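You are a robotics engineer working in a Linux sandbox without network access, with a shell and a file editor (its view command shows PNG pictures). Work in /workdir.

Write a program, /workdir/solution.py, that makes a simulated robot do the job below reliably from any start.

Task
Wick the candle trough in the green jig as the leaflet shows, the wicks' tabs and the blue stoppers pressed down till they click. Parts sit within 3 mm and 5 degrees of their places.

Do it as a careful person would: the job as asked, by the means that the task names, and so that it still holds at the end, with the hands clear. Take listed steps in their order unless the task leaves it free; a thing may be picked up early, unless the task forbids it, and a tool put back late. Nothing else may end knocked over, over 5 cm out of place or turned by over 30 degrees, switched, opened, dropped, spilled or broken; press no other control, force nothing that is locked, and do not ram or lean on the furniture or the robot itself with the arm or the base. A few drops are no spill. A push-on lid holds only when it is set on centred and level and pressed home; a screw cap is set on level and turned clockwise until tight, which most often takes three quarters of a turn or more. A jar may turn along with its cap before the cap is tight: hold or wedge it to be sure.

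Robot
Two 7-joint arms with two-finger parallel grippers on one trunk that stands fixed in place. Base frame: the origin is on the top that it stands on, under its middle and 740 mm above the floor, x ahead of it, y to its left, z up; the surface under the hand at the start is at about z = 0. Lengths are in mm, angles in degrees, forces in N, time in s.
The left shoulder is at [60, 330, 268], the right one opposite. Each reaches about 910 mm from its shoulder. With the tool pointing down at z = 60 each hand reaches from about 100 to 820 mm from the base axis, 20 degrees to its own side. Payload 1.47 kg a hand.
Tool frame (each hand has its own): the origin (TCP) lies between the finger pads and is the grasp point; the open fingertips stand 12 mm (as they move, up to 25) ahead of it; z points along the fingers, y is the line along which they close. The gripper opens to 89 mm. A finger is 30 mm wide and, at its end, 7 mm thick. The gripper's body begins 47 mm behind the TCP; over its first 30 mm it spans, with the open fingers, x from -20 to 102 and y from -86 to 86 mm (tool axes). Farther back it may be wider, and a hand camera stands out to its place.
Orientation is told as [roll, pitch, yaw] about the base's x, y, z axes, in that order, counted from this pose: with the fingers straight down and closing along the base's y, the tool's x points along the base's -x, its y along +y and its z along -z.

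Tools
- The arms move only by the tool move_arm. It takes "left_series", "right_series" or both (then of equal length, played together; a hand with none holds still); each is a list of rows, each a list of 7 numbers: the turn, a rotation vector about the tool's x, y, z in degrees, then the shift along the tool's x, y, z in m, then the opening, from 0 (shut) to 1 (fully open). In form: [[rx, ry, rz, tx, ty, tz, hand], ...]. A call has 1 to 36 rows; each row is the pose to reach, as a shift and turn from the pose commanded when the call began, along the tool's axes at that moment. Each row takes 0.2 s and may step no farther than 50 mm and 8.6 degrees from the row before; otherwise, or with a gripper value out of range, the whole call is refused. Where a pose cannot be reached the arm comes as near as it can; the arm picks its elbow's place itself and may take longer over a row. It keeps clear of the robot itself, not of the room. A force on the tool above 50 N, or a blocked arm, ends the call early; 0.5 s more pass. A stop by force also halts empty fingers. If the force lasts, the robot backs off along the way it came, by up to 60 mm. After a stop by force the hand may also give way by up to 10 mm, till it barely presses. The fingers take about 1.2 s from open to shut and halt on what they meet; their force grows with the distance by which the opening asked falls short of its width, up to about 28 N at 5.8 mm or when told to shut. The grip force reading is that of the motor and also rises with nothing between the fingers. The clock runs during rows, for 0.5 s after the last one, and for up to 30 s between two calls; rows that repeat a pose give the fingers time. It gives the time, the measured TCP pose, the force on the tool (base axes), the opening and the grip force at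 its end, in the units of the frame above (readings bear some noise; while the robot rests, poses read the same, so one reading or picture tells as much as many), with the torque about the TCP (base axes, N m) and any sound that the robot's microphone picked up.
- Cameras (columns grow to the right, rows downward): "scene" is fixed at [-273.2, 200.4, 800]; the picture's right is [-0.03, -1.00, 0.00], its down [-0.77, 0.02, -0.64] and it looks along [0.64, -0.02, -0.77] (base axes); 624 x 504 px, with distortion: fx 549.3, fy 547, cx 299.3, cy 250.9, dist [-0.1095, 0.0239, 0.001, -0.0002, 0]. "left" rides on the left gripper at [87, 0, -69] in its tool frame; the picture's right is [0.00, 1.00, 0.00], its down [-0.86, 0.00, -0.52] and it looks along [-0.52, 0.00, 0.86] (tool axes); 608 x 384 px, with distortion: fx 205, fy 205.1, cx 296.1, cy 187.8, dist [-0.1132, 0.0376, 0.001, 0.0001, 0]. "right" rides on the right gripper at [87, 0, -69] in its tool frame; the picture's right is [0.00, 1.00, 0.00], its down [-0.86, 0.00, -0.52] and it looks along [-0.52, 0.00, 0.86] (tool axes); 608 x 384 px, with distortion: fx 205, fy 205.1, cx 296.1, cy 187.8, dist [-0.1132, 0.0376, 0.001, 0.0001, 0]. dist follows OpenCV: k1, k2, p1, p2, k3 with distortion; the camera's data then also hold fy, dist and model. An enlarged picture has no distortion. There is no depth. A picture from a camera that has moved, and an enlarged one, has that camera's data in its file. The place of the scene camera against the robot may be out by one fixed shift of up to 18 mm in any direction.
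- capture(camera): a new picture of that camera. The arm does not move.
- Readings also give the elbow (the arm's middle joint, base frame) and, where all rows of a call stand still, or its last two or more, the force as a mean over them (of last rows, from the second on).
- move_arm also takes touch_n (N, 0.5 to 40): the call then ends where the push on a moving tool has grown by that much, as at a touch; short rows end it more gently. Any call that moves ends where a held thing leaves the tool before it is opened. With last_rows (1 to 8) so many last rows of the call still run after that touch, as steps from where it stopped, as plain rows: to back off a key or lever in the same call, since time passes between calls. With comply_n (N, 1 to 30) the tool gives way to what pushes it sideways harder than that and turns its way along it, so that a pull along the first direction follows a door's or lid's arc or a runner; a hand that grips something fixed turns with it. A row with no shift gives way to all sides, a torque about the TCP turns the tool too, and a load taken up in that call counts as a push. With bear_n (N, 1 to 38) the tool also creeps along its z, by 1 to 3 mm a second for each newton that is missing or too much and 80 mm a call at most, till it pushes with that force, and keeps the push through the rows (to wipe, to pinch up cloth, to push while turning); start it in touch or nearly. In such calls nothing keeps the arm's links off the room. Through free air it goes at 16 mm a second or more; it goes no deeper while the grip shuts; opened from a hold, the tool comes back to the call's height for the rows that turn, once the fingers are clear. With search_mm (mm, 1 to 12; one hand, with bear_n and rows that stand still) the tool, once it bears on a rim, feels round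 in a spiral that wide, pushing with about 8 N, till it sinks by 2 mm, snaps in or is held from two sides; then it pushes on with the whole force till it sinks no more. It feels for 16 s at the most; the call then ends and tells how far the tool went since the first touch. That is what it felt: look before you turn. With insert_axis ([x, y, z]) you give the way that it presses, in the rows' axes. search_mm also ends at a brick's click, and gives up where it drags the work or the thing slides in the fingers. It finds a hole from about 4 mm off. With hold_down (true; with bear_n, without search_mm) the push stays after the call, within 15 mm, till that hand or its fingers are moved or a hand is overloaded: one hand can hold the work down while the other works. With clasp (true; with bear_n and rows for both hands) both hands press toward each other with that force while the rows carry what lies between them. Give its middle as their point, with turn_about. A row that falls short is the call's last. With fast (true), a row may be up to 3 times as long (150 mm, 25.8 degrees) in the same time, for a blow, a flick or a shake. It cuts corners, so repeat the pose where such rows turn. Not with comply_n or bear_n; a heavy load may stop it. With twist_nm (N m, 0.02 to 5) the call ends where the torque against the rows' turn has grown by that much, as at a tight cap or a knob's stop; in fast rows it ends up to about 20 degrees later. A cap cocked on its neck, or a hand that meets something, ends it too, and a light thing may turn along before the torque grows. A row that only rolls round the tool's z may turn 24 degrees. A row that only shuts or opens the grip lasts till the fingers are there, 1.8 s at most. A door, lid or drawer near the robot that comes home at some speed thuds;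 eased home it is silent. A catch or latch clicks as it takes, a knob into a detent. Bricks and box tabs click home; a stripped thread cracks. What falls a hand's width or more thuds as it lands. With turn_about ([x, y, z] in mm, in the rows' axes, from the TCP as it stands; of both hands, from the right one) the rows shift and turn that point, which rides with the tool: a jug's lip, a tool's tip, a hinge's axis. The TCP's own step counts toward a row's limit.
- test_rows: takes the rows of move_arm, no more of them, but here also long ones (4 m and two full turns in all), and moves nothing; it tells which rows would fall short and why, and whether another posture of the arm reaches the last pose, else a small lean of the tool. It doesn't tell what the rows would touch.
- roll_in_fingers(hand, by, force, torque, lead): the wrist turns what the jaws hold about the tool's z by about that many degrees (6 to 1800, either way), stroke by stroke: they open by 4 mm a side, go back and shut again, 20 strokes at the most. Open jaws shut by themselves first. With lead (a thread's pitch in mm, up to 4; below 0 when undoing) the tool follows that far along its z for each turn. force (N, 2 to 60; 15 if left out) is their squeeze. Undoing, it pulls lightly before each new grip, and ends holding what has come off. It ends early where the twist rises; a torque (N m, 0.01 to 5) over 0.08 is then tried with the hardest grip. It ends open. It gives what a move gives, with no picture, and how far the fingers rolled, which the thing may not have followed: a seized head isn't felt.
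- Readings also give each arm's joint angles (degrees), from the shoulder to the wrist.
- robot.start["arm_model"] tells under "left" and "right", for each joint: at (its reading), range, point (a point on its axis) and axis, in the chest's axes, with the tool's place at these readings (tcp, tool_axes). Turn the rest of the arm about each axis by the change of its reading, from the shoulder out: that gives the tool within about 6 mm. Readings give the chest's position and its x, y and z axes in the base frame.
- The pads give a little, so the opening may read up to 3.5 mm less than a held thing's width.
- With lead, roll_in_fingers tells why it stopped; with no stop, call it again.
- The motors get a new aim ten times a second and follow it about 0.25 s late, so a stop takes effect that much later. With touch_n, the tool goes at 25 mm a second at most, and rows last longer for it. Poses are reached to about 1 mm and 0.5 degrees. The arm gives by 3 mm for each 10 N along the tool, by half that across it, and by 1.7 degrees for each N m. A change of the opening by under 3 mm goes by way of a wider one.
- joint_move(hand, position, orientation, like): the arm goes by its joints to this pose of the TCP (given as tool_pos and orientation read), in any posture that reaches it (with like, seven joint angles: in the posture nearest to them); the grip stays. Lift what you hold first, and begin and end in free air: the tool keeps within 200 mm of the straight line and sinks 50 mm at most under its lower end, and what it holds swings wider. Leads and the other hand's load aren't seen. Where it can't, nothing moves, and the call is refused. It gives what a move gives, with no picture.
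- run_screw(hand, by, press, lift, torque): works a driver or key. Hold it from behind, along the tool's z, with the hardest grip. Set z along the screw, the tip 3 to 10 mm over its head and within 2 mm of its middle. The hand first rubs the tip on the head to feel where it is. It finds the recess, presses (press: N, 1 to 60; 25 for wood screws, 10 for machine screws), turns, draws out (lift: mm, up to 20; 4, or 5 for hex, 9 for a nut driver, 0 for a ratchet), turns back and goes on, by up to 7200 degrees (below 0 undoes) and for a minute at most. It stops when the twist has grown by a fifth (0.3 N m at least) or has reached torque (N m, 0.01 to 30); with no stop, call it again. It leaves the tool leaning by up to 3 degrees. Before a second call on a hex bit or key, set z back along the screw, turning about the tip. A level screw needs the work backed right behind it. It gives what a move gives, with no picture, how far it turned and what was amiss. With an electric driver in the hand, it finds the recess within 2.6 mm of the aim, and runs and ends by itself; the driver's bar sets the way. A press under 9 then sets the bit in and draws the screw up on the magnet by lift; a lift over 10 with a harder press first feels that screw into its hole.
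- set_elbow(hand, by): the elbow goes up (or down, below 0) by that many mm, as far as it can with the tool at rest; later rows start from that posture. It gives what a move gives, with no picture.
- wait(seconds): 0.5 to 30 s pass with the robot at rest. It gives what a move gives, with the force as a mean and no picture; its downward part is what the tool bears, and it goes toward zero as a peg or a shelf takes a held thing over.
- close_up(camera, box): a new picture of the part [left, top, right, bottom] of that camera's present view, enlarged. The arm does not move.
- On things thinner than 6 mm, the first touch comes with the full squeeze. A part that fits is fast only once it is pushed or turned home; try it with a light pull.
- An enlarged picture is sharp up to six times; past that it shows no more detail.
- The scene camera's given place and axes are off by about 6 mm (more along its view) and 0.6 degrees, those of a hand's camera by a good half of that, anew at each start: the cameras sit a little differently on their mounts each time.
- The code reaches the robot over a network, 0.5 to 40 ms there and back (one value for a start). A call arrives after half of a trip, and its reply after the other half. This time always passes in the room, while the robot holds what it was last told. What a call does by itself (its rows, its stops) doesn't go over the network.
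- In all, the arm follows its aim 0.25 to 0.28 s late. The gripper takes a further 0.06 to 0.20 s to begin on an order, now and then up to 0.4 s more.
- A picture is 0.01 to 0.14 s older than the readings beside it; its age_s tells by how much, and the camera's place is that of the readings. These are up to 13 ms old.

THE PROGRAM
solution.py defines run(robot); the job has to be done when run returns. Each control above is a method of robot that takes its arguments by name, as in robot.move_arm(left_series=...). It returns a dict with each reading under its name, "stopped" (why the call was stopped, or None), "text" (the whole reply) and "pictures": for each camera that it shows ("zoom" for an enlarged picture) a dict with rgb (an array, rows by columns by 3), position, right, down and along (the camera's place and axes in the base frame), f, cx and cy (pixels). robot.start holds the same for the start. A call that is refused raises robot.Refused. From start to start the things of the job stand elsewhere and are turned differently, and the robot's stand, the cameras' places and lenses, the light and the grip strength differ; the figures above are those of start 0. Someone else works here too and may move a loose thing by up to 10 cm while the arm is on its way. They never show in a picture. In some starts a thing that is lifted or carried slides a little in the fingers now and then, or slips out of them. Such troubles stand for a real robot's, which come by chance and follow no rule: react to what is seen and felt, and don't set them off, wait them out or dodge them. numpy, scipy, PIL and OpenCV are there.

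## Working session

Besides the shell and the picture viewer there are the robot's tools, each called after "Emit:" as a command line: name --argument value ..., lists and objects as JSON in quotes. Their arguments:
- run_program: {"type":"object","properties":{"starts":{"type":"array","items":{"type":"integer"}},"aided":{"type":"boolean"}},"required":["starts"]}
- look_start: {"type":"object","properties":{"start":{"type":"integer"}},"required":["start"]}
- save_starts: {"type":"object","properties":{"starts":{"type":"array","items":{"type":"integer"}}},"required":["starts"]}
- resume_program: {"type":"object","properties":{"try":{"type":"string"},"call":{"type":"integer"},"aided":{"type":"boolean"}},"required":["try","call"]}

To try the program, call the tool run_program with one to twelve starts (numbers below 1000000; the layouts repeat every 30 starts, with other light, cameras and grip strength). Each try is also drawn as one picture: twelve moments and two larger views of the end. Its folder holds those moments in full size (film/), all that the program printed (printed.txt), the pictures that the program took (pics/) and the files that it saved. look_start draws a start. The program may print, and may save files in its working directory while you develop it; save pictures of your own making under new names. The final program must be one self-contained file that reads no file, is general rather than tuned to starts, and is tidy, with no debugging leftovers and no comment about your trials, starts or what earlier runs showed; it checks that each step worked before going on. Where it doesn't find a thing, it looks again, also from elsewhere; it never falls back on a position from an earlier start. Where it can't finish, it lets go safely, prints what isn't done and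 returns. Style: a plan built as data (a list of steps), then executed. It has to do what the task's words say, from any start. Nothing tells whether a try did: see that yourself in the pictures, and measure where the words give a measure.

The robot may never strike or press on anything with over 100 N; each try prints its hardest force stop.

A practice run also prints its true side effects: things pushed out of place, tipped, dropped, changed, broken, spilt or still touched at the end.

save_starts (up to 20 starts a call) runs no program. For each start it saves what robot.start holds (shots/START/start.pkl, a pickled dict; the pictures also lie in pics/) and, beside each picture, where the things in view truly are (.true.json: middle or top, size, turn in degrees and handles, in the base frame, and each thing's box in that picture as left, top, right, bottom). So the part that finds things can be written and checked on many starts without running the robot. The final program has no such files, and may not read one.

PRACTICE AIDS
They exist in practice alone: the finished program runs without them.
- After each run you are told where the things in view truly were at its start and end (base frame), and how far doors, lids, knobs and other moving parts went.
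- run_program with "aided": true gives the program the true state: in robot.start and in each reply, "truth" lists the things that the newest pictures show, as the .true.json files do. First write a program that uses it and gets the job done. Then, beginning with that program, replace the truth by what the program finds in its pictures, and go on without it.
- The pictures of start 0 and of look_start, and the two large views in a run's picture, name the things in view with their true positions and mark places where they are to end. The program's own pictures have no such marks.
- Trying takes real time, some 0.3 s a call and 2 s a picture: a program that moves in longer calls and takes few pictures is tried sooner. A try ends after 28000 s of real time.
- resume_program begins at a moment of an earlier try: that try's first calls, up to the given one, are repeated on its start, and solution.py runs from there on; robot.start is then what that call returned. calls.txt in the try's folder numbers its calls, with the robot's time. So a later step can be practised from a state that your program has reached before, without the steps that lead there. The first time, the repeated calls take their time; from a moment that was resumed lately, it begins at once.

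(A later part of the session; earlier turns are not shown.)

Emit:
run_program --starts '[20,21,22,23,24,25,26,27,28,29]'

```text
start 20: the program ran to its end; ended at 441 s after 342 calls; force stops 0; side effects: none; picture: runs/044_start20/film.png
truly, at the start (base frame, mm): candle trough middle [555.0, 376.0, 23.0], turned -123.0 degrees; centring bar middle [468.0, 482.0, 16.0], turned -167.0 degrees; trough wick middle [223.0, 44.0, 51.0], turned -124.0 degrees; wick stopper middle [156.0, 151.0, 18.0], turned -137.0 degrees; trough wick middle [198.0, 7.0, 51.0], turned -124.0 degrees; wick stopper middle [123.0, 121.0, 18.0], turned -137.0 degrees; trough wick middle [173.0, -31.0, 51.0], turned -124.0 degrees; wick stopper middle [89.0, 92.0, 18.0], turned -137.0 degrees; leaflet middle [454.0, -29.0, 133.0], turned -131.0 degrees; wick holder middle [198.0, 7.0, 7.0], turned -124.0 degrees; stopper holder middle [123.0, 121.0, 7.0], turned -139.0 degrees; bar rest middle [465.0, 494.0, 6.0], turned -167.0 degrees
truly, at the end (base frame, mm): candle trough middle [328.0, 203.0, 35.0], turned -135.0 degrees; centring bar middle [328.0, 203.0, 62.0], turned -135.0 degrees; trough wick middle [288.0, 165.0, 62.0], turned -105.0 degrees; wick stopper middle [289.0, 164.0, 70.0], turned -106.0 degrees; trough wick middle [328.0, 203.0, 62.0], turned -75.0 degrees; wick stopper middle [328.0, 203.0, 70.0], turned -116.0 degrees; trough wick middle [367.0, 242.0, 62.0], turned -76.0 degrees; wick stopper middle [367.0, 242.0, 70.0], turned -127.0 degrees; leaflet middle [454.0, -29.0, 133.0], turned -131.0 degrees; stopper holder middle [123.0, 121.0, 7.0], turned -139.0 degrees; wick holder middle [198.0, 7.0, 7.0], turned -124.0 degrees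; bar rest middle [465.0, 494.0, 6.0], turned -167.0 degrees
The trough is wicked.

start 21: the program ran to its end; ended at 671 s after 490 calls; force stops 0; side effects: none; picture: runs/044_start21/film.png
truly, at the start (base frame, mm): candle trough middle [617.0, 379.0, 23.0], turned -124.0 degrees; centring bar middle [369.0, 479.0, 16.0], turned -106.0 degrees; trough wick middle [322.0, 16.0, 51.0], turned -130.0 degrees; wick stopper middle [126.0, 193.0, 18.0], turned -103.0 degrees; trough wick middle [293.0, -19.0, 51.0], turned -130.0 degrees; wick stopper middle [115.0, 150.0, 18.0], turned -103.0 degrees; trough wick middle [264.0, -53.0, 51.0], turned -130.0 degrees; wick stopper middle [103.0, 106.0, 18.0], turned -103.0 degrees; leaflet middle [481.0, -82.0, 133.0], turned -131.0 degrees; bar rest middle [356.0, 482.0, 6.0], turned -106.0 degrees; wick holder middle [293.0, -19.0, 7.0], turned -130.0 degrees
truly, at the end (base frame, mm): candle trough middle [328.0, 204.0, 35.0], turned -135.0 degrees; centring bar middle [328.0, 203.0, 62.0], turned -135.0 degrees; trough wick middle [289.0, 165.0, 62.0], turned -115.0 degrees; wick stopper middle [289.0, 165.0, 70.0], turned -134.0 degrees; trough wick middle [328.0, 204.0, 62.0], turned -105.0 degrees; wick stopper middle [328.0, 203.0, 70.0], turned -130.0 degrees; trough wick middle [367.0, 243.0, 62.0], turned -75.0 degrees; wick stopper middle [366.0, 242.0, 70.0], turned -113.0 degrees; wick holder middle [292.0, -19.0, 7.0], turned -130.0 degrees; stopper holder middle [115.0, 150.0, 7.0], turned -105.0 degrees; leaflet middle [481.0, -82.0, 133.0], turned -131.0 degrees; bar rest middle [356.0, 482.0, 6.0], turned -106.0 degrees
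the wick left the fingers; trying again
the bar left the fingers; trying again
The trough is wicked.

start 22: the program ran to its end; ended at 472 s after 352 calls; force stops 0; side effects: none; picture: runs/044_start22/film.png
truly, at the start (base frame, mm): candle trough middle [547.0, 394.0, 23.0], turned -136.0 degrees; centring bar middle [327.0, 427.0, 16.0], turned -171.0 degrees; trough wick middle [182.0, 38.0, 51.0], turned -129.0 degrees; wick stopper middle [104.0, 197.0, 18.0], turned -103.0 degrees; trough wick middle [154.0, 3.0, 51.0], turned -129.0 degrees; wick stopper middle [92.0, 154.0, 18.0], turned -103.0 degrees; trough wick middle [125.0, -32.0, 51.0], turned -129.0 degrees; wick stopper middle [80.0, 111.0, 18.0], turned -103.0 degrees; leaflet middle [452.0, -1.0, 133.0], turned -152.0 degrees; bar rest middle [325.0, 440.0, 6.0], turned -171.0 degrees
truly, at the end (base frame, mm): candle trough middle [327.0, 203.0, 35.0], turned -135.0 degrees; centring bar middle [328.0, 203.0, 62.0], turned -135.0 degrees; trough wick middle [289.0, 164.0, 62.0], turned -105.0 degrees; wick stopper middle [289.0, 164.0, 70.0], turned -117.0 degrees; trough wick middle [327.0, 203.0, 62.0], turned -75.0 degrees; wick stopper middle [328.0, 203.0, 70.0], turned -134.0 degrees; trough wick middle [366.0, 242.0, 62.0], turned -75.0 degrees; wick stopper middle [367.0, 242.0, 70.0], turned -48.0 degrees; leaflet middle [452.0, -1.0, 133.0], turned -152.0 degrees; stopper holder middle [92.0, 153.0, 7.0], turned -106.0 degrees; wick holder middle [153.0, 4.0, 7.0], turned -129.0 degrees; bar rest middle [325.0, 440.0, 6.0], turned -171.0 degrees
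The trough is wicked.

start 23: the program ran to its end; ended at 514 s after 389 calls; force stops 0; side effects: none; picture: runs/044_start23/film.png
truly, at the start (base frame, mm): candle trough middle [558.0, 416.0, 23.0], turned -139.0 degrees; centring bar middle [381.0, 508.0, 16.0], turned -165.0 degrees; trough wick middle [320.0, 2.0, 51.0], turned -158.0 degrees; wick stopper middle [154.0, 188.0, 18.0], turned -113.0 degrees; trough wick middle [279.0, -15.0, 51.0], turned -158.0 degrees; wick stopper middle [135.0, 147.0, 18.0], turned -113.0 degrees; trough wick middle [237.0, -32.0, 51.0], turned -158.0 degrees; wick stopper middle [115.0, 106.0, 18.0], turned -113.0 degrees; leaflet middle [578.0, 18.0, 133.0], turned -138.0 degrees; wick holder middle [279.0, -15.0, 7.0], turned -158.0 degrees; bar rest middle [378.0, 521.0, 6.0], turned -165.0 degrees; stopper holder middle [135.0, 147.0, 7.0], turned -115.0 degrees
truly, at the end (base frame, mm): candle trough middle [327.0, 203.0, 35.0], turned -135.0 degrees; centring bar middle [327.0, 203.0, 62.0], turned -135.0 degrees; trough wick middle [288.0, 164.0, 62.0], turned -135.0 degrees; wick stopper middle [288.0, 165.0, 70.0], turned -118.0 degrees; trough wick middle [327.0, 203.0, 62.0], turned -135.0 degrees; wick stopper middle [327.0, 203.0, 70.0], turned -75.0 degrees; trough wick middle [366.0, 242.0, 62.0], turned -105.0 degrees; wick stopper middle [366.0, 242.0, 70.0], turned -101.0 degrees; stopper holder middle [135.0, 147.0, 7.0], turned -115.0 degrees; wick holder middle [278.0, -14.0, 7.0], turned -158.0 degrees; leaflet middle [578.0, 18.0, 133.0], turned -138.0 degrees; bar rest middle [378.0, 521.0, 6.0], turned -165.0 degrees
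The trough is wicked.

start 24: the program ran to its end; ended at 445 s after 329 calls; force stops 0; side effects: none; picture: runs/044_start24/film.png
truly, at the start (base frame, mm): candle trough middle [622.0, 346.0, 23.0], turned -119.0 degrees; centring bar middle [428.0, 460.0, 16.0], turned -164.0 degrees; trough wick middle [223.0, -49.0, 51.0], turned -100.0 degrees; wick stopper middle [185.0, 27.0, 18.0], turned -134.0 degrees; trough wick middle [215.0, -93.0, 51.0], turned -100.0 degrees; wick stopper middle [153.0, -4.0, 18.0], turned -134.0 degrees; trough wick middle [207.0, -138.0, 51.0], turned -100.0 degrees; wick stopper middle [120.0, -35.0, 18.0], turned -134.0 degrees; leaflet middle [603.0, 60.0, 133.0], turned -137.0 degrees; wick holder middle [215.0, -93.0, 7.0], turned -100.0 degrees; stopper holder middle [153.0, -4.0, 7.0], turned -136.0 degrees
truly, at the end (base frame, mm): candle trough middle [328.0, 203.0, 35.0], turned -135.0 degrees; centring bar middle [327.0, 203.0, 62.0], turned -135.0 degrees; trough wick middle [289.0, 164.0, 62.0], turned -75.0 degrees; wick stopper middle [289.0, 164.0, 70.0], turned -95.0 degrees; trough wick middle [328.0, 203.0, 62.0], turned -45.0 degrees; wick stopper middle [327.0, 203.0, 70.0], turned -129.0 degrees; trough wick middle [366.0, 242.0, 62.0], turned -45.0 degrees; wick stopper middle [366.0, 242.0, 70.0], turned -78.0 degrees; leaflet middle [603.0, 60.0, 133.0], turned -137.0 degrees; stopper holder middle [153.0, -3.0, 7.0], turned -136.0 degrees; bar rest middle [425.0, 472.0, 6.0], turned -164.0 degrees; wick holder middle [215.0, -93.0, 7.0], turned -100.0 degrees
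The trough is wicked.

start 25: the program ran to its end; ended at 496 s after 387 calls; force stops 0; side effects: none; picture: runs/044_start25/film.png
truly, at the start (base frame, mm): candle trough middle [611.0, 382.0, 23.0], turned -114.0 degrees; centring bar middle [383.0, 464.0, 16.0], turned -127.0 degrees; trough wick middle [230.0, 35.0, 51.0], turned -132.0 degrees; wick stopper middle [66.0, 169.0, 18.0], turned -161.0 degrees; trough wick middle [200.0, 2.0, 51.0], turned -132.0 degrees; wick stopper middle [23.0, 156.0, 18.0], turned -161.0 degrees; trough wick middle [169.0, -31.0, 51.0], turned -132.0 degrees; wick stopper middle [-21.0, 143.0, 18.0], turned -161.0 degrees; leaflet middle [616.0, 63.0, 133.0], turned -135.0 degrees; bar rest middle [373.0, 471.0, 6.0], turned -127.0 degrees
truly, at the end (base frame, mm): candle trough middle [328.0, 203.0, 35.0], turned -135.0 degrees; centring bar middle [327.0, 203.0, 62.0], turned -135.0 degrees; trough wick middle [289.0, 164.0, 62.0], turned -105.0 degrees; wick stopper middle [288.0, 165.0, 70.0], turned 130.0 degrees; trough wick middle [328.0, 203.0, 62.0], turned -105.0 degrees; wick stopper middle [327.0, 203.0, 70.0], turned -79.0 degrees; trough wick middle [366.0, 242.0, 62.0], turned -75.0 degrees; wick stopper middle [366.0, 242.0, 70.0], turned -67.0 degrees; wick holder middle [200.0, 2.0, 7.0], turned -132.0 degrees; leaflet middle [616.0, 63.0, 133.0], turned -135.0 degrees; bar rest middle [373.0, 471.0, 6.0], turned -127.0 degrees; stopper holder middle [23.0, 156.0, 7.0], turned -164.0 degrees
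The trough is wicked.

start 26: the program ran to its end; ended at 471 s after 367 calls; force stops 0; side effects: none; picture: runs/044_start26/film.png
truly, at the start (base frame, mm): candle trough middle [557.0, 322.0, 23.0], turned -142.0 degrees; centring bar middle [335.0, 479.0, 16.0], turned -123.0 degrees; trough wick middle [241.0, 54.0, 51.0], turned -158.0 degrees; wick stopper middle [165.0, 179.0, 18.0], turned -155.0 degrees; trough wick middle [200.0, 37.0, 51.0], turned -158.0 degrees; wick stopper middle [124.0, 162.0, 18.0], turned -155.0 degrees; trough wick middle [158.0, 20.0, 51.0], turned -158.0 degrees; wick stopper middle [82.0, 144.0, 18.0], turned -155.0 degrees; leaflet middle [533.0, 57.0, 133.0], turned -134.0 degrees; bar rest middle [324.0, 486.0, 6.0], turned -123.0 degrees; wick holder middle [200.0, 37.0, 7.0], turned -158.0 degrees
truly, at the end (base frame, mm): candle trough middle [327.0, 203.0, 35.0], turned -135.0 degrees; centring bar middle [327.0, 203.0, 62.0], turned -135.0 degrees; trough wick middle [289.0, 164.0, 62.0], turned -135.0 degrees; wick stopper middle [288.0, 164.0, 70.0], turned -161.0 degrees; trough wick middle [327.0, 203.0, 62.0], turned -135.0 degrees; wick stopper middle [327.0, 203.0, 70.0], turned -159.0 degrees; trough wick middle [366.0, 242.0, 62.0], turned -105.0 degrees; wick stopper middle [366.0, 242.0, 70.0], turned -147.0 degrees; leaflet middle [533.0, 57.0, 133.0], turned -134.0 degrees; wick holder middle [199.0, 37.0, 7.0], turned -158.0 degrees; stopper holder middle [124.0, 161.0, 7.0], turned -157.0 degrees; bar rest middle [324.0, 486.0, 6.0], turned -123.0 degrees
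The trough is wicked.

start 27: the program ran to its end; ended at 1158 s after 820 calls; force stops 0; side effects: none; picture: runs/044_start27/film.png
truly, at the start (base frame, mm): candle trough middle [562.0, 342.0, 23.0], turned -149.0 degrees; centring bar middle [388.0, 494.0, 16.0], turned -132.0 degrees; trough wick middle [203.0, -25.0, 51.0], turned -151.0 degrees; wick stopper middle [104.0, 227.0, 18.0], turned -119.0 degrees; trough wick middle [163.0, -47.0, 51.0], turned -151.0 degrees; wick stopper middle [81.0, 188.0, 18.0], turned -119.0 degrees; trough wick middle [124.0, -69.0, 51.0], turned -151.0 degrees; wick stopper middle [57.0, 150.0, 18.0], turned -119.0 degrees; leaflet middle [624.0, 67.0, 133.0], turned -140.0 degrees; bar rest middle [378.0, 503.0, 6.0], turned -132.0 degrees; stopper holder middle [81.0, 188.0, 7.0], turned -121.0 degrees; wick holder middle [163.0, -47.0, 7.0], turned -151.0 degrees
truly, at the end (base frame, mm): candle trough middle [328.0, 203.0, 35.0], turned -135.0 degrees; centring bar middle [327.0, 204.0, 62.0], turned -135.0 degrees; trough wick middle [289.0, 164.0, 62.0], turned -135.0 degrees; wick stopper middle [544.0, 187.0, 7.0], turned -16.0 degrees; trough wick middle [328.0, 203.0, 62.0], turned -105.0 degrees; wick stopper middle [182.0, 245.0, 7.0], turned -99.0 degrees; trough wick middle [367.0, 242.0, 62.0], turned -75.0 degrees; wick stopper middle [366.0, 242.0, 70.0], turned -136.0 degrees; stopper holder middle [81.0, 188.0, 7.0], turned -121.0 degrees; wick holder middle [163.0, -47.0, 7.0], turned -151.0 degrees; bar rest middle [378.0, 503.0, 6.0], turned -132.0 degrees
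the stopper left the fingers; trying again
a stopper is not in its place; trying again
no hand can take the stopper and seat it; trying again
no hand can take the stopper and seat it; trying again
no hand can take the stopper and seat it; trying again
no hand can take the stopper and seat it; trying again
no hand can take the stopper and seat it; trying again
no hand can take the stopper and seat it; trying again
no hand can take the stopper and seat it; trying again
no hand can take the stopper and seat it; trying again
no hand can take the stopper and seat it; trying again
no hand can take the stopper and seat it; trying again
no hand can take the stopper and seat it; trying again
no hand can take the stopper and seat it; trying again
Stopped, as the stopper could not be put in. Not done: stopper, stopper

start 28: the program ran to its end; ended at 521 s after 395 calls; force stops 0; side effects: none; picture: runs/044_start28/film.png
truly, at the start (base frame, mm): candle trough middle [563.0, 387.0, 23.0], turned -118.0 degrees; centring bar middle [460.0, 517.0, 16.0], turned -148.0 degrees; trough wick middle [227.0, 49.0, 51.0], turned -119.0 degrees; wick stopper middle [87.0, 164.0, 18.0], turned -122.0 degrees; trough wick middle [206.0, 10.0, 51.0], turned -119.0 degrees; wick stopper middle [62.0, 127.0, 18.0], turned -122.0 degrees; trough wick middle [184.0, -30.0, 51.0], turned -119.0 degrees; wick stopper middle [36.0, 90.0, 18.0], turned -122.0 degrees; leaflet middle [509.0, 49.0, 133.0], turned -130.0 degrees; bar rest middle [453.0, 528.0, 6.0], turned -148.0 degrees; wick holder middle [206.0, 10.0, 7.0], turned -119.0 degrees
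truly, at the end (base frame, mm): candle trough middle [328.0, 203.0, 35.0], turned -135.0 degrees; centring bar middle [328.0, 203.0, 62.0], turned -135.0 degrees; trough wick middle [289.0, 164.0, 62.0], turned -105.0 degrees; wick stopper middle [289.0, 164.0, 70.0], turned -127.0 degrees; trough wick middle [328.0, 203.0, 62.0], turned -75.0 degrees; wick stopper middle [328.0, 203.0, 70.0], turned -149.0 degrees; trough wick middle [367.0, 242.0, 62.0], turned -75.0 degrees; wick stopper middle [367.0, 242.0, 70.0], turned 129.0 degrees; leaflet middle [509.0, 49.0, 133.0], turned -130.0 degrees; wick holder middle [206.0, 11.0, 7.0], turned -119.0 degrees; stopper holder middle [61.0, 126.0, 7.0], turned -125.0 degrees; bar rest middle [453.0, 528.0, 6.0], turned -148.0 degrees
The trough is wicked.

start 29: the simulator could not run this start; take another
```

```bash
cd /workdir; ls; ls runs | tail -20; wc -l parts/*.py; cat runs/044_start27/printed.txt; wc -l runs/044_start27/calls.txt
```

```text
build.sh
dev
mont.py
parts
pics
runs
shots
solution.py
start0
v
043_start104
043_start105
043_start106
043_start107
043_start67
043_start72
043_start73
043_start74
043_start91
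043_start95
043_start98
044_start20
044_start21
044_start22
044_start23
044_start24
044_start25
044_start26
044_start27
044_start28
   93 parts/p1_geometry.py
   99 parts/p2_views.py
   90 parts/p3_search.py
  178 parts/p4_fit.py
  211 parts/p5_chain.py
  174 parts/p6_hand.py
  223 parts/p7_cell.py
  203 parts/p8_take.py
  158 parts/p9_recover.py
  289 parts/pa_seat.py
 1718 total
the stopper left the fingers; trying again
a stopper is not in its place; trying again
no hand can take the stopper and seat it; trying again
no hand can take the stopper and seat it; trying again
no hand can take the stopper and seat it; trying again
no hand can take the stopper and seat it; trying again
no hand can take the stopper and seat it; trying again
no hand can take the stopper and seat it; trying again
no hand can take the stopper and seat it; trying again
no hand can take the stopper and seat it; trying again
no hand can take the stopper and seat it; trying again
no hand can take the stopper and seat it; trying again
no hand can take the stopper and seat it; trying again
no hand can take the stopper and seat it; trying again
Stopped, as the stopper could not be put in. Not done: stopper, stopper
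810 runs/044_start27/calls.txt
```

```bash
cd /workdir; cat parts/pa_seat.py
```

```text
# ---------------------------------------------------------------- seating a part

NUDGES = ((0, 0), (0, 0), (1.3, 0), (-1.3, 0), (0, 1.3), (0, -1.3))  # along the tool's x and y


def approach(hand, goal, height, step=25.0):
    """Sinks to that height over goal and settles there; false if something is in the way."""
    if hand.glide(raised(goal, height), step, touch=8):
        return False
    hand.settle(raised(goal, height))
    return True


def press(hand, goal, force, stride):
    """Pushes towards goal and past it, bit by bit, till something clicks or takes that force; true if it clicked."""
    sounds = hand.cell.sounds
    before = len(sounds)
    for height in np.arange(hand.aim[2, 3] - goal[2, 3] - stride, -12, -stride):
        if hand.force[2] > force or "snap" in sounds[before:]:
            break
        hand.glide(raised(goal, height), 1, give=True)
    return "snap" in sounds[before:]


def set_down(hand, goal, gates):
    """Lowers the held part through each gate till it bears, and centres it; false if it is blocked."""
    for gate, step in zip(gates, (25, 2)):
        if not approach(hand, goal, gate + 2, step):
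            return False
    hand.glide(raised(goal, -6), 1, touch=8)
    gap = hand.tool[2, 3] - goal[2, 3]
    if gap < 4.5:
        hand.glide(raised(goal, gap + 1), give=True)
        hand.settle(raised(goal, gap + 1))
    return gap < 4.5


def snap_in(hand, goal, gates):
    """Presses the held wick's tab into its ring; false if it does not click."""
    before = len(hand.cell.sounds)
    if approach(hand, goal, gates[0] + 2):
        press(hand, goal, 10, 1.5)
    return "snap" in hand.cell.sounds[before:]


def thread_on(hand, goal, gates):
    """Brings the wick's tip just into the held stopper, to let that slide down: a firm hand would lever the tab out."""
    if approach(hand, goal, gates[0] + 1, 4):
        for _ in range(7):
            if hand.force[2] > 4:
                break
            if hand.tool[2, 3] - goal[2, 3] < gates[0] - 1.4:
                return True
            hand.glide(raised(hand.aim, -0.8))
    return False


def release_places(step, thing, seat):
    """The ways in which a part can stand over its seat, at the height of the last gate."""
    return spun(raised(seat, step.gates[-1] - seat[2, 3]), thing.kind.turns)


def seat_part(hand, step, seat):
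    """Carries the held part over its seat, puts it in and lets go; a stopper is lined up with the tip of its wick."""
    thing = hand.load
    tracks = set_tracks(release_places(step, thing, seat), thing.in_hand)
    seat = spun(seat, thing.kind.turns)[hand.reach(tracks, balls=hand_balls(thing.kind.release))]
    hover = hand.aim[2, 3]
    for nudge in NUDGES:
        view, target = check_hold(hand), seat
        if thing.name == "stopper":
            tip = raised(seat, WICK_TOP - BAR_TOP)
            tip, match = fit(SHAPES["tip"], tip, [view], (1.2, 1.2, 0.7, 0, 0, 0), 2.5, thing.bodies())
            target = raised(tip, (seat - tip)[2, 3]) if match > 0.7 else seat
        goal = target @ inv(thing.in_hand)
        goal = flat(*moved(flat(yaw=yaw_of(goal)), (*nudge, 0))) @ goal
        if step.insert(hand, goal, [gate - seat[2, 3] for gate in step.gates]):
            let_go(hand, "seated")
            thing.place = target
        hand.rise(hover, 2 if thing.name == "bar" else 25)
        if not hand.load:
            return
    raise Trouble(f"the {thing.name} does not go in")


def press_on(cell, thing):
    """Presses a seated wick by its tip, or a stopper with a finger on each side of its wick.

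    Returns how far above the part's seated height the fingers stopped.
    """
    hand, point = cell.active, thing.place[:3, 3] + thing.kind.height * UP
    opening, force, stride = (0, 5, 0.8) if thing.name == "wick" else (9, 12, 1.2)
    ways = list(itertools.product(yaw_of(hand.aim @ FINGERS_DOWN) + np.arange(0, 360, 30), TILTS))
    goals = [flat(*point, yaw) @ pose(turn=(0, tilt, 0)) @ FINGERS_DOWN @ flat(z=-fingertip(opening))
             for yaw, tilt in ways]
    hover = CLEAR + 12 - point[2]
    tracks = [track(raised(goal, 14), hover - 14) for goal in goals]
    goal = goals[hand.reach(tracks, [1.2 * abs(tilt) for _, tilt in ways], hand_balls(opening))]
    hand.grip(opening)
    before = len(cell.sounds)
    hand.glide(raised(goal, 4 if thing.name == "wick" else 8), 2, touch=4)
    if "snap" not in cell.sounds[before:]:
        press(hand, goal, force, stride)
    height = hand.tool[2, 3] - goal[2, 3]
    hand.rise(goal[2, 3] + hover, 2)
    return height


def secure(cell, seat):
    """Presses the seated parts till each has clicked, and once more for each tab that popped out meanwhile."""
    def away(part):
        return norm((part.place - seat)[:2, 3])

    wicks, stoppers = (sorted(cell.all(name, "seated"), key=away) for name in ("wick", "stopper"))
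    queue = stoppers[:1] + wicks + stoppers[1:]
    for _ in range(16):
        owed = len(wicks + stoppers) + cell.sounds.count("pop") - cell.sounds.count("snap")
        if owed <= 0 or not queue:
            cell.sounds += ["snap"] * owed
            return
        part, before = queue.pop(0), len(cell.sounds)
        height = press_on(cell, part)
        heard = cell.sounds[before:]
        if "snap" not in heard and height > 3:
            raise Trouble(f"a {part.name} does not go down")
        if "snap" not in heard and (height < -6 or part in stoppers and inspect(cell, [part])):
            if part in stoppers or not cell.all("bar", "seated"):  # the bar keeps a wick from getting away
                part.state = "lost"
            raise Trouble(f"a {part.name} is not in its place")
        if "pop" in heard:
            again = [wick for wick in wicks if wick is not part or heard[-1] == "pop"]
            queue = again + [each for each in queue if each not in again]
    raise Trouble("a wick's tab does not stay in its ring")


def inspect(cell, things):
    """Looks at the jig from both sides; returns those of the seated things that are not seen at their places."""
    hand, jig, views, amiss = cell.active, cell.one("jig"), [], []
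    for turn in (60, 240):
        yaws = yaw_of(jig.place) + turn + np.array([0, 30, 60, -25, 85])
        if cell.visit(hand, jig.place[:3, 3] + 60 * UP, 240, yaws, (0, -12, 15)):
            views.append(hand.look(moved(jig.place, box((-130, 130), (-45, 45), (0, 110)))))
    for thing in things if views else ():
        hiding = {"trough": [moved(jig.place, part) for part in POSTS + GUIDES] + cell.hiding("bar"),
                  "bar": cell.hiding("stopper")}.get(thing.name, [])
        seen, match = fit(thing.shape, thing.place, views, (2, 2, 1, 1, 1, 1), 4, hiding)
        if match < 0.55 or norm((seen - thing.place)[:2, 3]) > 3.5:
            amiss.append(thing)
    return amiss


# ---------------------------------------------------------------- the plan

# A part goes to x, z of its base. Gates are the heights of its foot at which it passes something tight on the way.
Step = namedtuple("Step", "part base x z gates insert")
PLAN = [
    Step("trough", "jig", 0, PLATE_TOP, (68, 22), set_down),
    *(Step("wick", "trough", x, RING_FLOOR - PLATE_TOP, (21.5,), snap_in) for x in SEATS),
    Step("bar", "jig", 0, POCKET_FLOOR, (WICK_TOP, 68), set_down),
    *(Step("stopper", "trough", x, BAR_TOP - PLATE_TOP, (WICK_TOP + 5,), thread_on) for x in SEATS),
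]


def seat_of(cell, step):
    return cell.one(step.base).place @ flat(step.x, 0, step.z)


def handy(cell, thing, places):
    """The better of some places for a lying part: where a hand can slant in over its top end, so as to stand it up."""
    slant = flat(z=thing.kind.height / 2) @ pose(turn=(0, -45, 0)) @ FINGERS_DOWN
    tracks = np.array([track(raised(place @ slant, 25), LIFT) for place in places])
    costs = np.min([hand.chain.postures(tracks, hand_balls(thing.kind.opening), cell.space(hand, True), None)[0]
                    for hand in cell.hands], 0)
    return [place for place, cost in zip(places, costs) if cost < costs.min() + 40]


def stopovers(cell, thing):
    """Sets of places in the open for a fallen part: upright, lying on or just over the bench, or as it is now."""
    def resting(attitude):
        depth = np.vstack(bodies(thing.name, attitude))[:, 2].min()
        return [spot @ raised(attitude, -depth) for spot in spots]

    spots = [place for spot in cell.open_spots(thing.place[:3, 3]) for place in spun(flat(*spot), 8)]
    lying = handy(cell, thing, resting(pose(turn=(0, 90, 0)))) if spots else []
    aims = [spots * (thing.name == "wick"), lying, [raised(place, 15) for place in lying]]
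    return [places for places in aims + [resting(pose(turn=turn_of(thing.place)))] if places]


def fetch(cell, step, thing, barred):
    """Takes a part so that it can go to its seat; a fallen one may first be stood up or laid down in the open."""
    seats = release_places(step, thing, seat_of(cell, step))
    holds, aims = list(standing_holds(thing)), [seats]
    if thing.state == "fallen":
        holds = list(fallen_holds(thing, cell.solids(but=thing)))
        aims = [seats] * (thing.name == "stopper") + stopovers(cell, thing)
    choice = choose(cell, thing, holds, aims, barred)
    if not choice:
        thing.state, thing.mishaps = "lost", thing.mishaps + 3  # it may have settled otherwise by now
        raise Trouble(f"no hand can take the {thing.name} and seat it")
    key, hand, hold, places, postures = choice
    barred.update({key: 50, hold.spot: 50})
    cell.use(hand, postures)
    pick(cell, hand, thing, hold)
    if places is not seats:
        put_down(hand, places)


def back_off(cell):
    """Puts back what the working hand holds and lifts the hand out of the way."""
    hand = cell.active
    if hand.load:
        hand.rise(hand.aim[2, 3] + CLEAR - (hand.tool @ hand.load.in_hand)[2, 3], 2)
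        put_down(hand, [hand.load.home])
    hand.grip(max(hand.opening, min(hand.width + 20, FULL_OPENING)))
    hand.rise(170)


def next_part(cell, name):
    """The part to go on with; one that keeps failing, or has fallen among its standing fellows, is left till later."""
    def rank(thing):
        crowded = any(apart(thing.place, other.place) < 150 for other in cell.all(name, "loose"))
        return thing.mishaps // 3, thing.state == "fallen" and crowded
    return min(cell.all(name, "loose", "fallen"), key=rank)


def carry_out(cell, step):
    """Does one step of the plan; after a mishap it finds the part again and has another go."""
    barred, thing, shaken = Counter(), None, False
    for _ in range(14):
        try:
            if shaken:
                shaken = False
                back_off(cell)
            for each in cell.things:
                if each.state == "lost":
                    search(cell, each)
            if not thing or thing.state != "seated":
                thing = next_part(cell, step.part)
                fetch(cell, step, thing, barred)
            if thing.state == "held":
                seat_part(cell.active, step, seat_of(cell, step))
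            if thing.state == "seated":
                secure(cell, seat_of(cell, step))
                if step.insert is not set_down or not inspect(cell, [thing]):
                    thing.step = step
                    return
                thing.state = "lost"
                raise Trouble(f"the {thing.name} does not sit right")
        except Trouble as trouble:
            print(f"{trouble}; trying again")
            barred[cell.active] += 10
            shaken = True
            if thing:
                thing.mishaps += 1
    raise Hopeless(f"the {step.part} could not be put in")


def undone(cell):
    """The steps of the plan whose part is not in its seat."""
    return [step for step in PLAN if all(thing.step is not step for thing in cell.all(step.part, "seated"))]


def give_up(cell):
    """Puts back what is held or, failing that, lowers it till it bears and lets it go there."""
    hand = cell.active
    for lower in (False, True):
        try:
            if lower and hand.load:
                hand.glide(raised(hand.aim, -hand.aim[2, 3]), touch=4)
                let_go(hand, "lost")
            return back_off(cell)
        except (Hopeless, Trouble) as trouble:
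            print(trouble)


def run(robot):
    cell = Cell(robot)
    try:
        cell.survey()
        while undone(cell):
            carry_out(cell, undone(cell)[0])
        amiss = inspect(cell, [thing for thing in cell.things if thing.kind and thing.name != "wick"])
        secure(cell, cell.one("jig").place)
        print(f"Not seen in place: {', '.join(thing.name for thing in amiss)}" if amiss else "The trough is wicked.")
    except (Hopeless, Trouble) as trouble:
        print(f"Stopped, as {trouble}. Not done: {', '.join(step.part for step in undone(cell)) or 'the last check'}")
        give_up(cell)
```

```bash
cd /workdir; cat parts/p8_take.py
```

```text
# ---------------------------------------------------------------- taking a part

TILTS = (0, -15, 15, -30, 30)
LIFT = 115.0  # a part is taken from this far above
CLEAR = 128.0  # the height of a part's foot at which it passes over the wicks
STEADY = (2, 0.7, 0.15, 0.2, 0.3, 0.2)  # how well a held part's pose is known: along the pads, across them, up
UNSTEADY = (1, 0.7, 1, 0.5, 2, 0.5)  # the same for one that had fallen over
SLIDING = (0.6, 0.7, 6, 0.3, 3, 0.3)  # and how it may sink and swing between the pads

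Hold = namedtuple("Hold", "cost kind spot tool")  # tool: the tool's pose in the part's own frame


def standing_holds(thing):
    """The ways to hold a part that stands; a tilted finger takes it nearer to its corner."""
    for kind in [KINDS[thing.name]] + [BY_ONE_WALL] * (thing.name == "trough"):
        for tilt, (x, y) in itertools.product(TILTS, kind.spots):
            side = 1 if tilt >= 0 else -1
            corner = flat(x + side * 15 * (1 - abs(tilt) / 45) ** 1.5, y, max(kind.floor, 2 - thing.place[2, 3]))
            tool = corner @ pose(turn=(0, tilt, 0)) @ FINGERS_DOWN @ flat(side * 15, 0, -fingertip(kind.width))
            yield Hold(3 * abs(x) + 5 * abs(y), kind, (x, y), tool)


def fallen_holds(thing, solids):
    """The same for a part that has fallen over: the pads' lower corners go as far past its axis as there is room."""
    kind = KINDS[thing.name]
    leans = [(0, side) for side in (0, -0.5, 0.5, -1, 1)]
    leans += [(side * tilt, side) for tilt in (15, 30, 45, 55) for side in (-1, 1)]
    turns = range(0, 360, 15) if thing.name == "stopper" else (90, 270)
    grips = [(opening, margin, room) for margin, room in ((6, 1), (4.5, 0.6), (3.5, 0.6), (2.5, 0.4), (1.3, -1))
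             for opening in (kind.opening, kind.width + 7)]
    for along, turn, (tilt, side) in itertools.product(kind.pinches, turns, leans):
        heading = yaw_of(thing.place @ flat(yaw=90)) + turn
        point = flat(*moved(thing.place, (0, 0, along)), heading) @ pose(turn=(0, tilt, 0)) @ FINGERS_DOWN
        for opening, margin, room in grips:
            tips = point @ flat(side * (15 - margin), 0, margin)
            swept = box(np.linspace(-15, 15, 13), np.linspace(-1, 1, 17) * (opening / 2 + 7), (0.5, -8, -25, -50))
            if (distance(solids, moved(tips, swept)).reshape(-1, 4) > (room, 1, 1, 1)).all():
                cost = 100 / margin + 5 * abs(side) + 20 * (turn % 180 != 90) + 30 * abs(np.sin(np.radians(2 * turn)))
                tool = inv(thing.place) @ tips @ flat(z=-fingertip(kind.width))
                cost += 15 * (opening < kind.opening)
                if thing.name == "stopper" and tool[2, 0] < -0.3:  # righted, it would be seen side on, with no depth
                    cost += 150
                yield Hold(cost, kind._replace(opening=opening), None, tool)
                break


def spun(place, turns):
    return [place @ flat(yaw=yaw) for yaw in np.linspace(0, 360, turns, endpoint=False)]


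def track(tool, height):
    """Three poses on the way straight down to a tool pose."""
    return [raised(tool, height), raised(tool, height / 2), tool]


def set_tracks(places, in_hand):
    return [track(place @ inv(in_hand), CLEAR - place[2, 3]) for place in places]


def pick_tracks(cell, hand, thing, hold):
    """The tool's tracks down to a part, and an added cost for those from which the camera would not see it."""
    places = spun(thing.place, thing.kind.turns if abs(thing.place[2, 2]) > 0.95 else 1)
    tracks = [track(place @ hold.tool, LIFT) for place in places]
    return tracks, np.where(cell.in_sight(hand, [poses[0] for poses in tracks], thing.place[:3, 3] + 8 * UP), 0, 60)


def choose(cell, thing, holds, aims, barred):
    """The hand and the hold that suit both taking a part and bringing it to one of the aims, with the postures.

    Each aim is a set of places; an earlier one is better.
    """
    options, least, best = [], np.inf, None
    for (rank, places), hold, hand in itertools.product(enumerate(aims), holds, cell.hands):
        tilts = tilt_of(np.array([thing.place, places[0]]) @ hold.tool)
        key = rank, hand.side, *np.round(np.r_[hold.tool[2, :3] * 10, hold.tool[2, 3] / 8])
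        cost = hold.cost + barred[key] + barred[hold.spot] + barred[hand] + 0.4 * tilts.sum() + tilts @ tilts / 100
        cost += 300 * rank + 12 * (hand is not cell.active) + 12 * (not hand.eye.calibrated)
        if tilts.max() < 63 and abs((places[0] @ hold.tool)[2, 1]) < 0.1:
            options.append((cost, key, hand, hold, places))
    for cost, key, hand, hold, places in sorted(options, key=lambda option: option[0]):
        if cost >= least:
            break
        space, postures = cell.space(hand, alone=True), []
        for (tracks, extra), opening in ((pick_tracks(cell, hand, thing, hold), hold.kind.opening),
                                         ((set_tracks(places, inv(hold.tool)), 0), hold.kind.release)):
            if cost < least:
                costs, joints = hand.chain.postures(np.array(tracks), hand_balls(opening), space, None)
                cost += (costs + extra).min()
                postures += list(joints[(costs + extra).argmin()])
        if cost < least:
            least, best = cost, (key, hand, hold, places, postures)
    return best


def measure(cell, thing, views, reach):
    """Updates the place of a part on the bench, and of its holder, from views; false if it is not there."""
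    holder = thing.holder
    if holder and thing.name == "wick":
        place, match = fit(SHAPES["pockets"], holder.place, views, reach=reach, hiding=cell.hiding("wick"))
        place = place @ inv(holder.place) @ thing.place
        if len(views) > 1:  # from a single side, a wick may not stand out against its holder
            match = min(match, fit(thing.shape[1:], place, views, (1, 1, 0, 1, 1, 0), 2.5)[1])
    else:
        play = FLAT if thing.long else ROUND
        place, match = fit(thing.shape, thing.place, views, play, reach, pivot=flat(*thing.place[:3, 3]))
        if thing.long:
            match = min(match, ends_match(views[0], place, thing.shape[0]))
    enough = 0.25 if thing.name == "wick" and thing.state == "loose" and not holder else 0.45
    if match < enough or apart(place, thing.place) > (2.5 if thing.state == "fallen" else 1.5 * reach):
        return False
    if holder:
        cell.shift(holder, place @ inv(thing.place) @ holder.place)
    if thing.state != "fallen":
        thing.place = place
    return True


def confirm(cell, hand, thing, reach):
    """Looks whether a part still is within reach (mm) of where it was."""
    shown = [thing, thing.holder] if thing.holder and thing.name == "wick" else [thing]
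    view = hand.look(np.vstack([each.surroundings(reach + 4) for each in shown]))
    if not measure(cell, thing, [view], reach):
        thing.state = "lost"
        raise Trouble(f"the {thing.name} is not where it was")


def pick(cell, hand, thing, hold):
    """Takes a part and lifts it; one that stands is kept in sight all the way down."""
    kind, fallen = hold.kind, thing.state == "fallen"
    hand.grip(kind.opening)
    tracks, extra = pick_tracks(cell, hand, thing, hold)
    thing.place = tracks[hand.reach(tracks, extra)][-1] @ inv(hold.tool)
    confirm(cell, hand, thing, 4 if fallen else 16)
    hand.glide(raised(thing.place @ hold.tool, 24 if fallen else kind.height - kind.floor + 12))
    if not fallen:
        confirm(cell, hand, thing, 4)
    if hand.glide(raised(thing.place @ hold.tool, -1.8 * fallen), 2 if fallen else 25, touch=4):
        if apart(hand.tool, thing.place @ hold.tool) > 3:
            thing.state = "lost"
            raise Trouble(f"the fingers met something on the way to the {thing.name}")
        hand.glide(hand.tool)
    if not fallen:
        confirm(cell, hand, thing, 3)
    hand.grip(0)
    if not max(0.8 * kind.width - 1, kind.width - 5) < hand.width < (1.4 if fallen else 1.1) * kind.width + 1:
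        thing.state = "lost"
        raise Trouble(f"the fingers did not close on the {thing.name}")
    thing.kind, thing.in_hand, thing.play = kind, inv(hand.tool) @ thing.place, UNSTEADY if fallen else STEADY
    thing.in_hand[1, 3] = inv(hold.tool)[1, 3]  # the fingers have centred it
    hand.load, thing.state, thing.home, thing.holder, thing.step = thing, "held", thing.place, None, None
    lift(hand)


def lift(hand):
    """Lifts the part just taken; one that reaches under the robot's own parts is drawn out sideways first."""
    balls, start, space = hand.balls(), hand.aim, hand.cell.space(hand)
    ways = np.vstack([ring(radius, 0)[::4] for radius in (0, 30, 60, 90)])
    points = moved(start, balls[:, :3]) + (ways[:, None] + np.arange(35, 120, 10)[:, None] * UP)[:, :, None]
    large, small = ((distance(each, points) - balls[:, 3]).min((1, 2)) for each in (STAND + space.large, space.small))
    if large[0] < -2:
        start = flat(*ways[np.argmax(np.minimum(np.minimum(large, small), 8) - 0.03 * norm(ways, axis=1))]) @ start
        hand.glide(raised(start, 35))
    hand.glide(raised(start, 100))
    if hand.load.long:  # a long part that hangs askew must not be carried over the jig
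        check_hold(hand)


def check_hold(hand):
    """Looks how the part lies in the fingers now; returns the picture."""
    thing = hand.load
    thing.place = hand.tool @ thing.in_hand
    view = hand.look(np.vstack([thing.surroundings(8), thing.place[:3, 3] - 30 * UP]))
    expected = hand.tool @ thing.in_hand
    pads = flat(*moved(hand.tool, (0, 0, 18)), yaw_of(hand.tool))
    place, match = fit(thing.shape, expected, [view], thing.play, 3, pivot=pads)
    if match < 0.75 or abs((inv(pads) @ (place - expected))[0, 3]) > 1.1:
        slid, better = fit(thing.shape, expected, [view], SLIDING, 10, pivot=pads)
        place, match = (slid, better) if better > match - 0.05 else (place, match)
    if match < 0.4:
        raise Trouble(f"the {thing.name} has shifted in the fingers")
    thing.place, thing.in_hand = place, inv(hand.tool) @ place
    return view


def let_go(hand, state):
    thing, hand.load = hand.load, None
    thing.place, thing.state = hand.tool @ thing.in_hand, state
    hand.grip(thing.kind.release)


def put_down(hand, places):
    """Sets the held part down at the best of some places; unless it stands there, it will have to be looked for."""
    thing = hand.load
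    tracks = set_tracks([raised(place, 8) for place in places], thing.in_hand)
    index = hand.reach(tracks, balls=hand_balls(thing.kind.release))
    hover, _, goal = tracks[index]
    if not hand.glide(goal, touch=4):
        hand.glide(raised(goal, -24), 1, touch=3)
    let_go(hand, "loose" if lean_of(places[index]) < 7 else "lost")
    thing.place = places[index]
    hand.rise(hover[2, 3])
```

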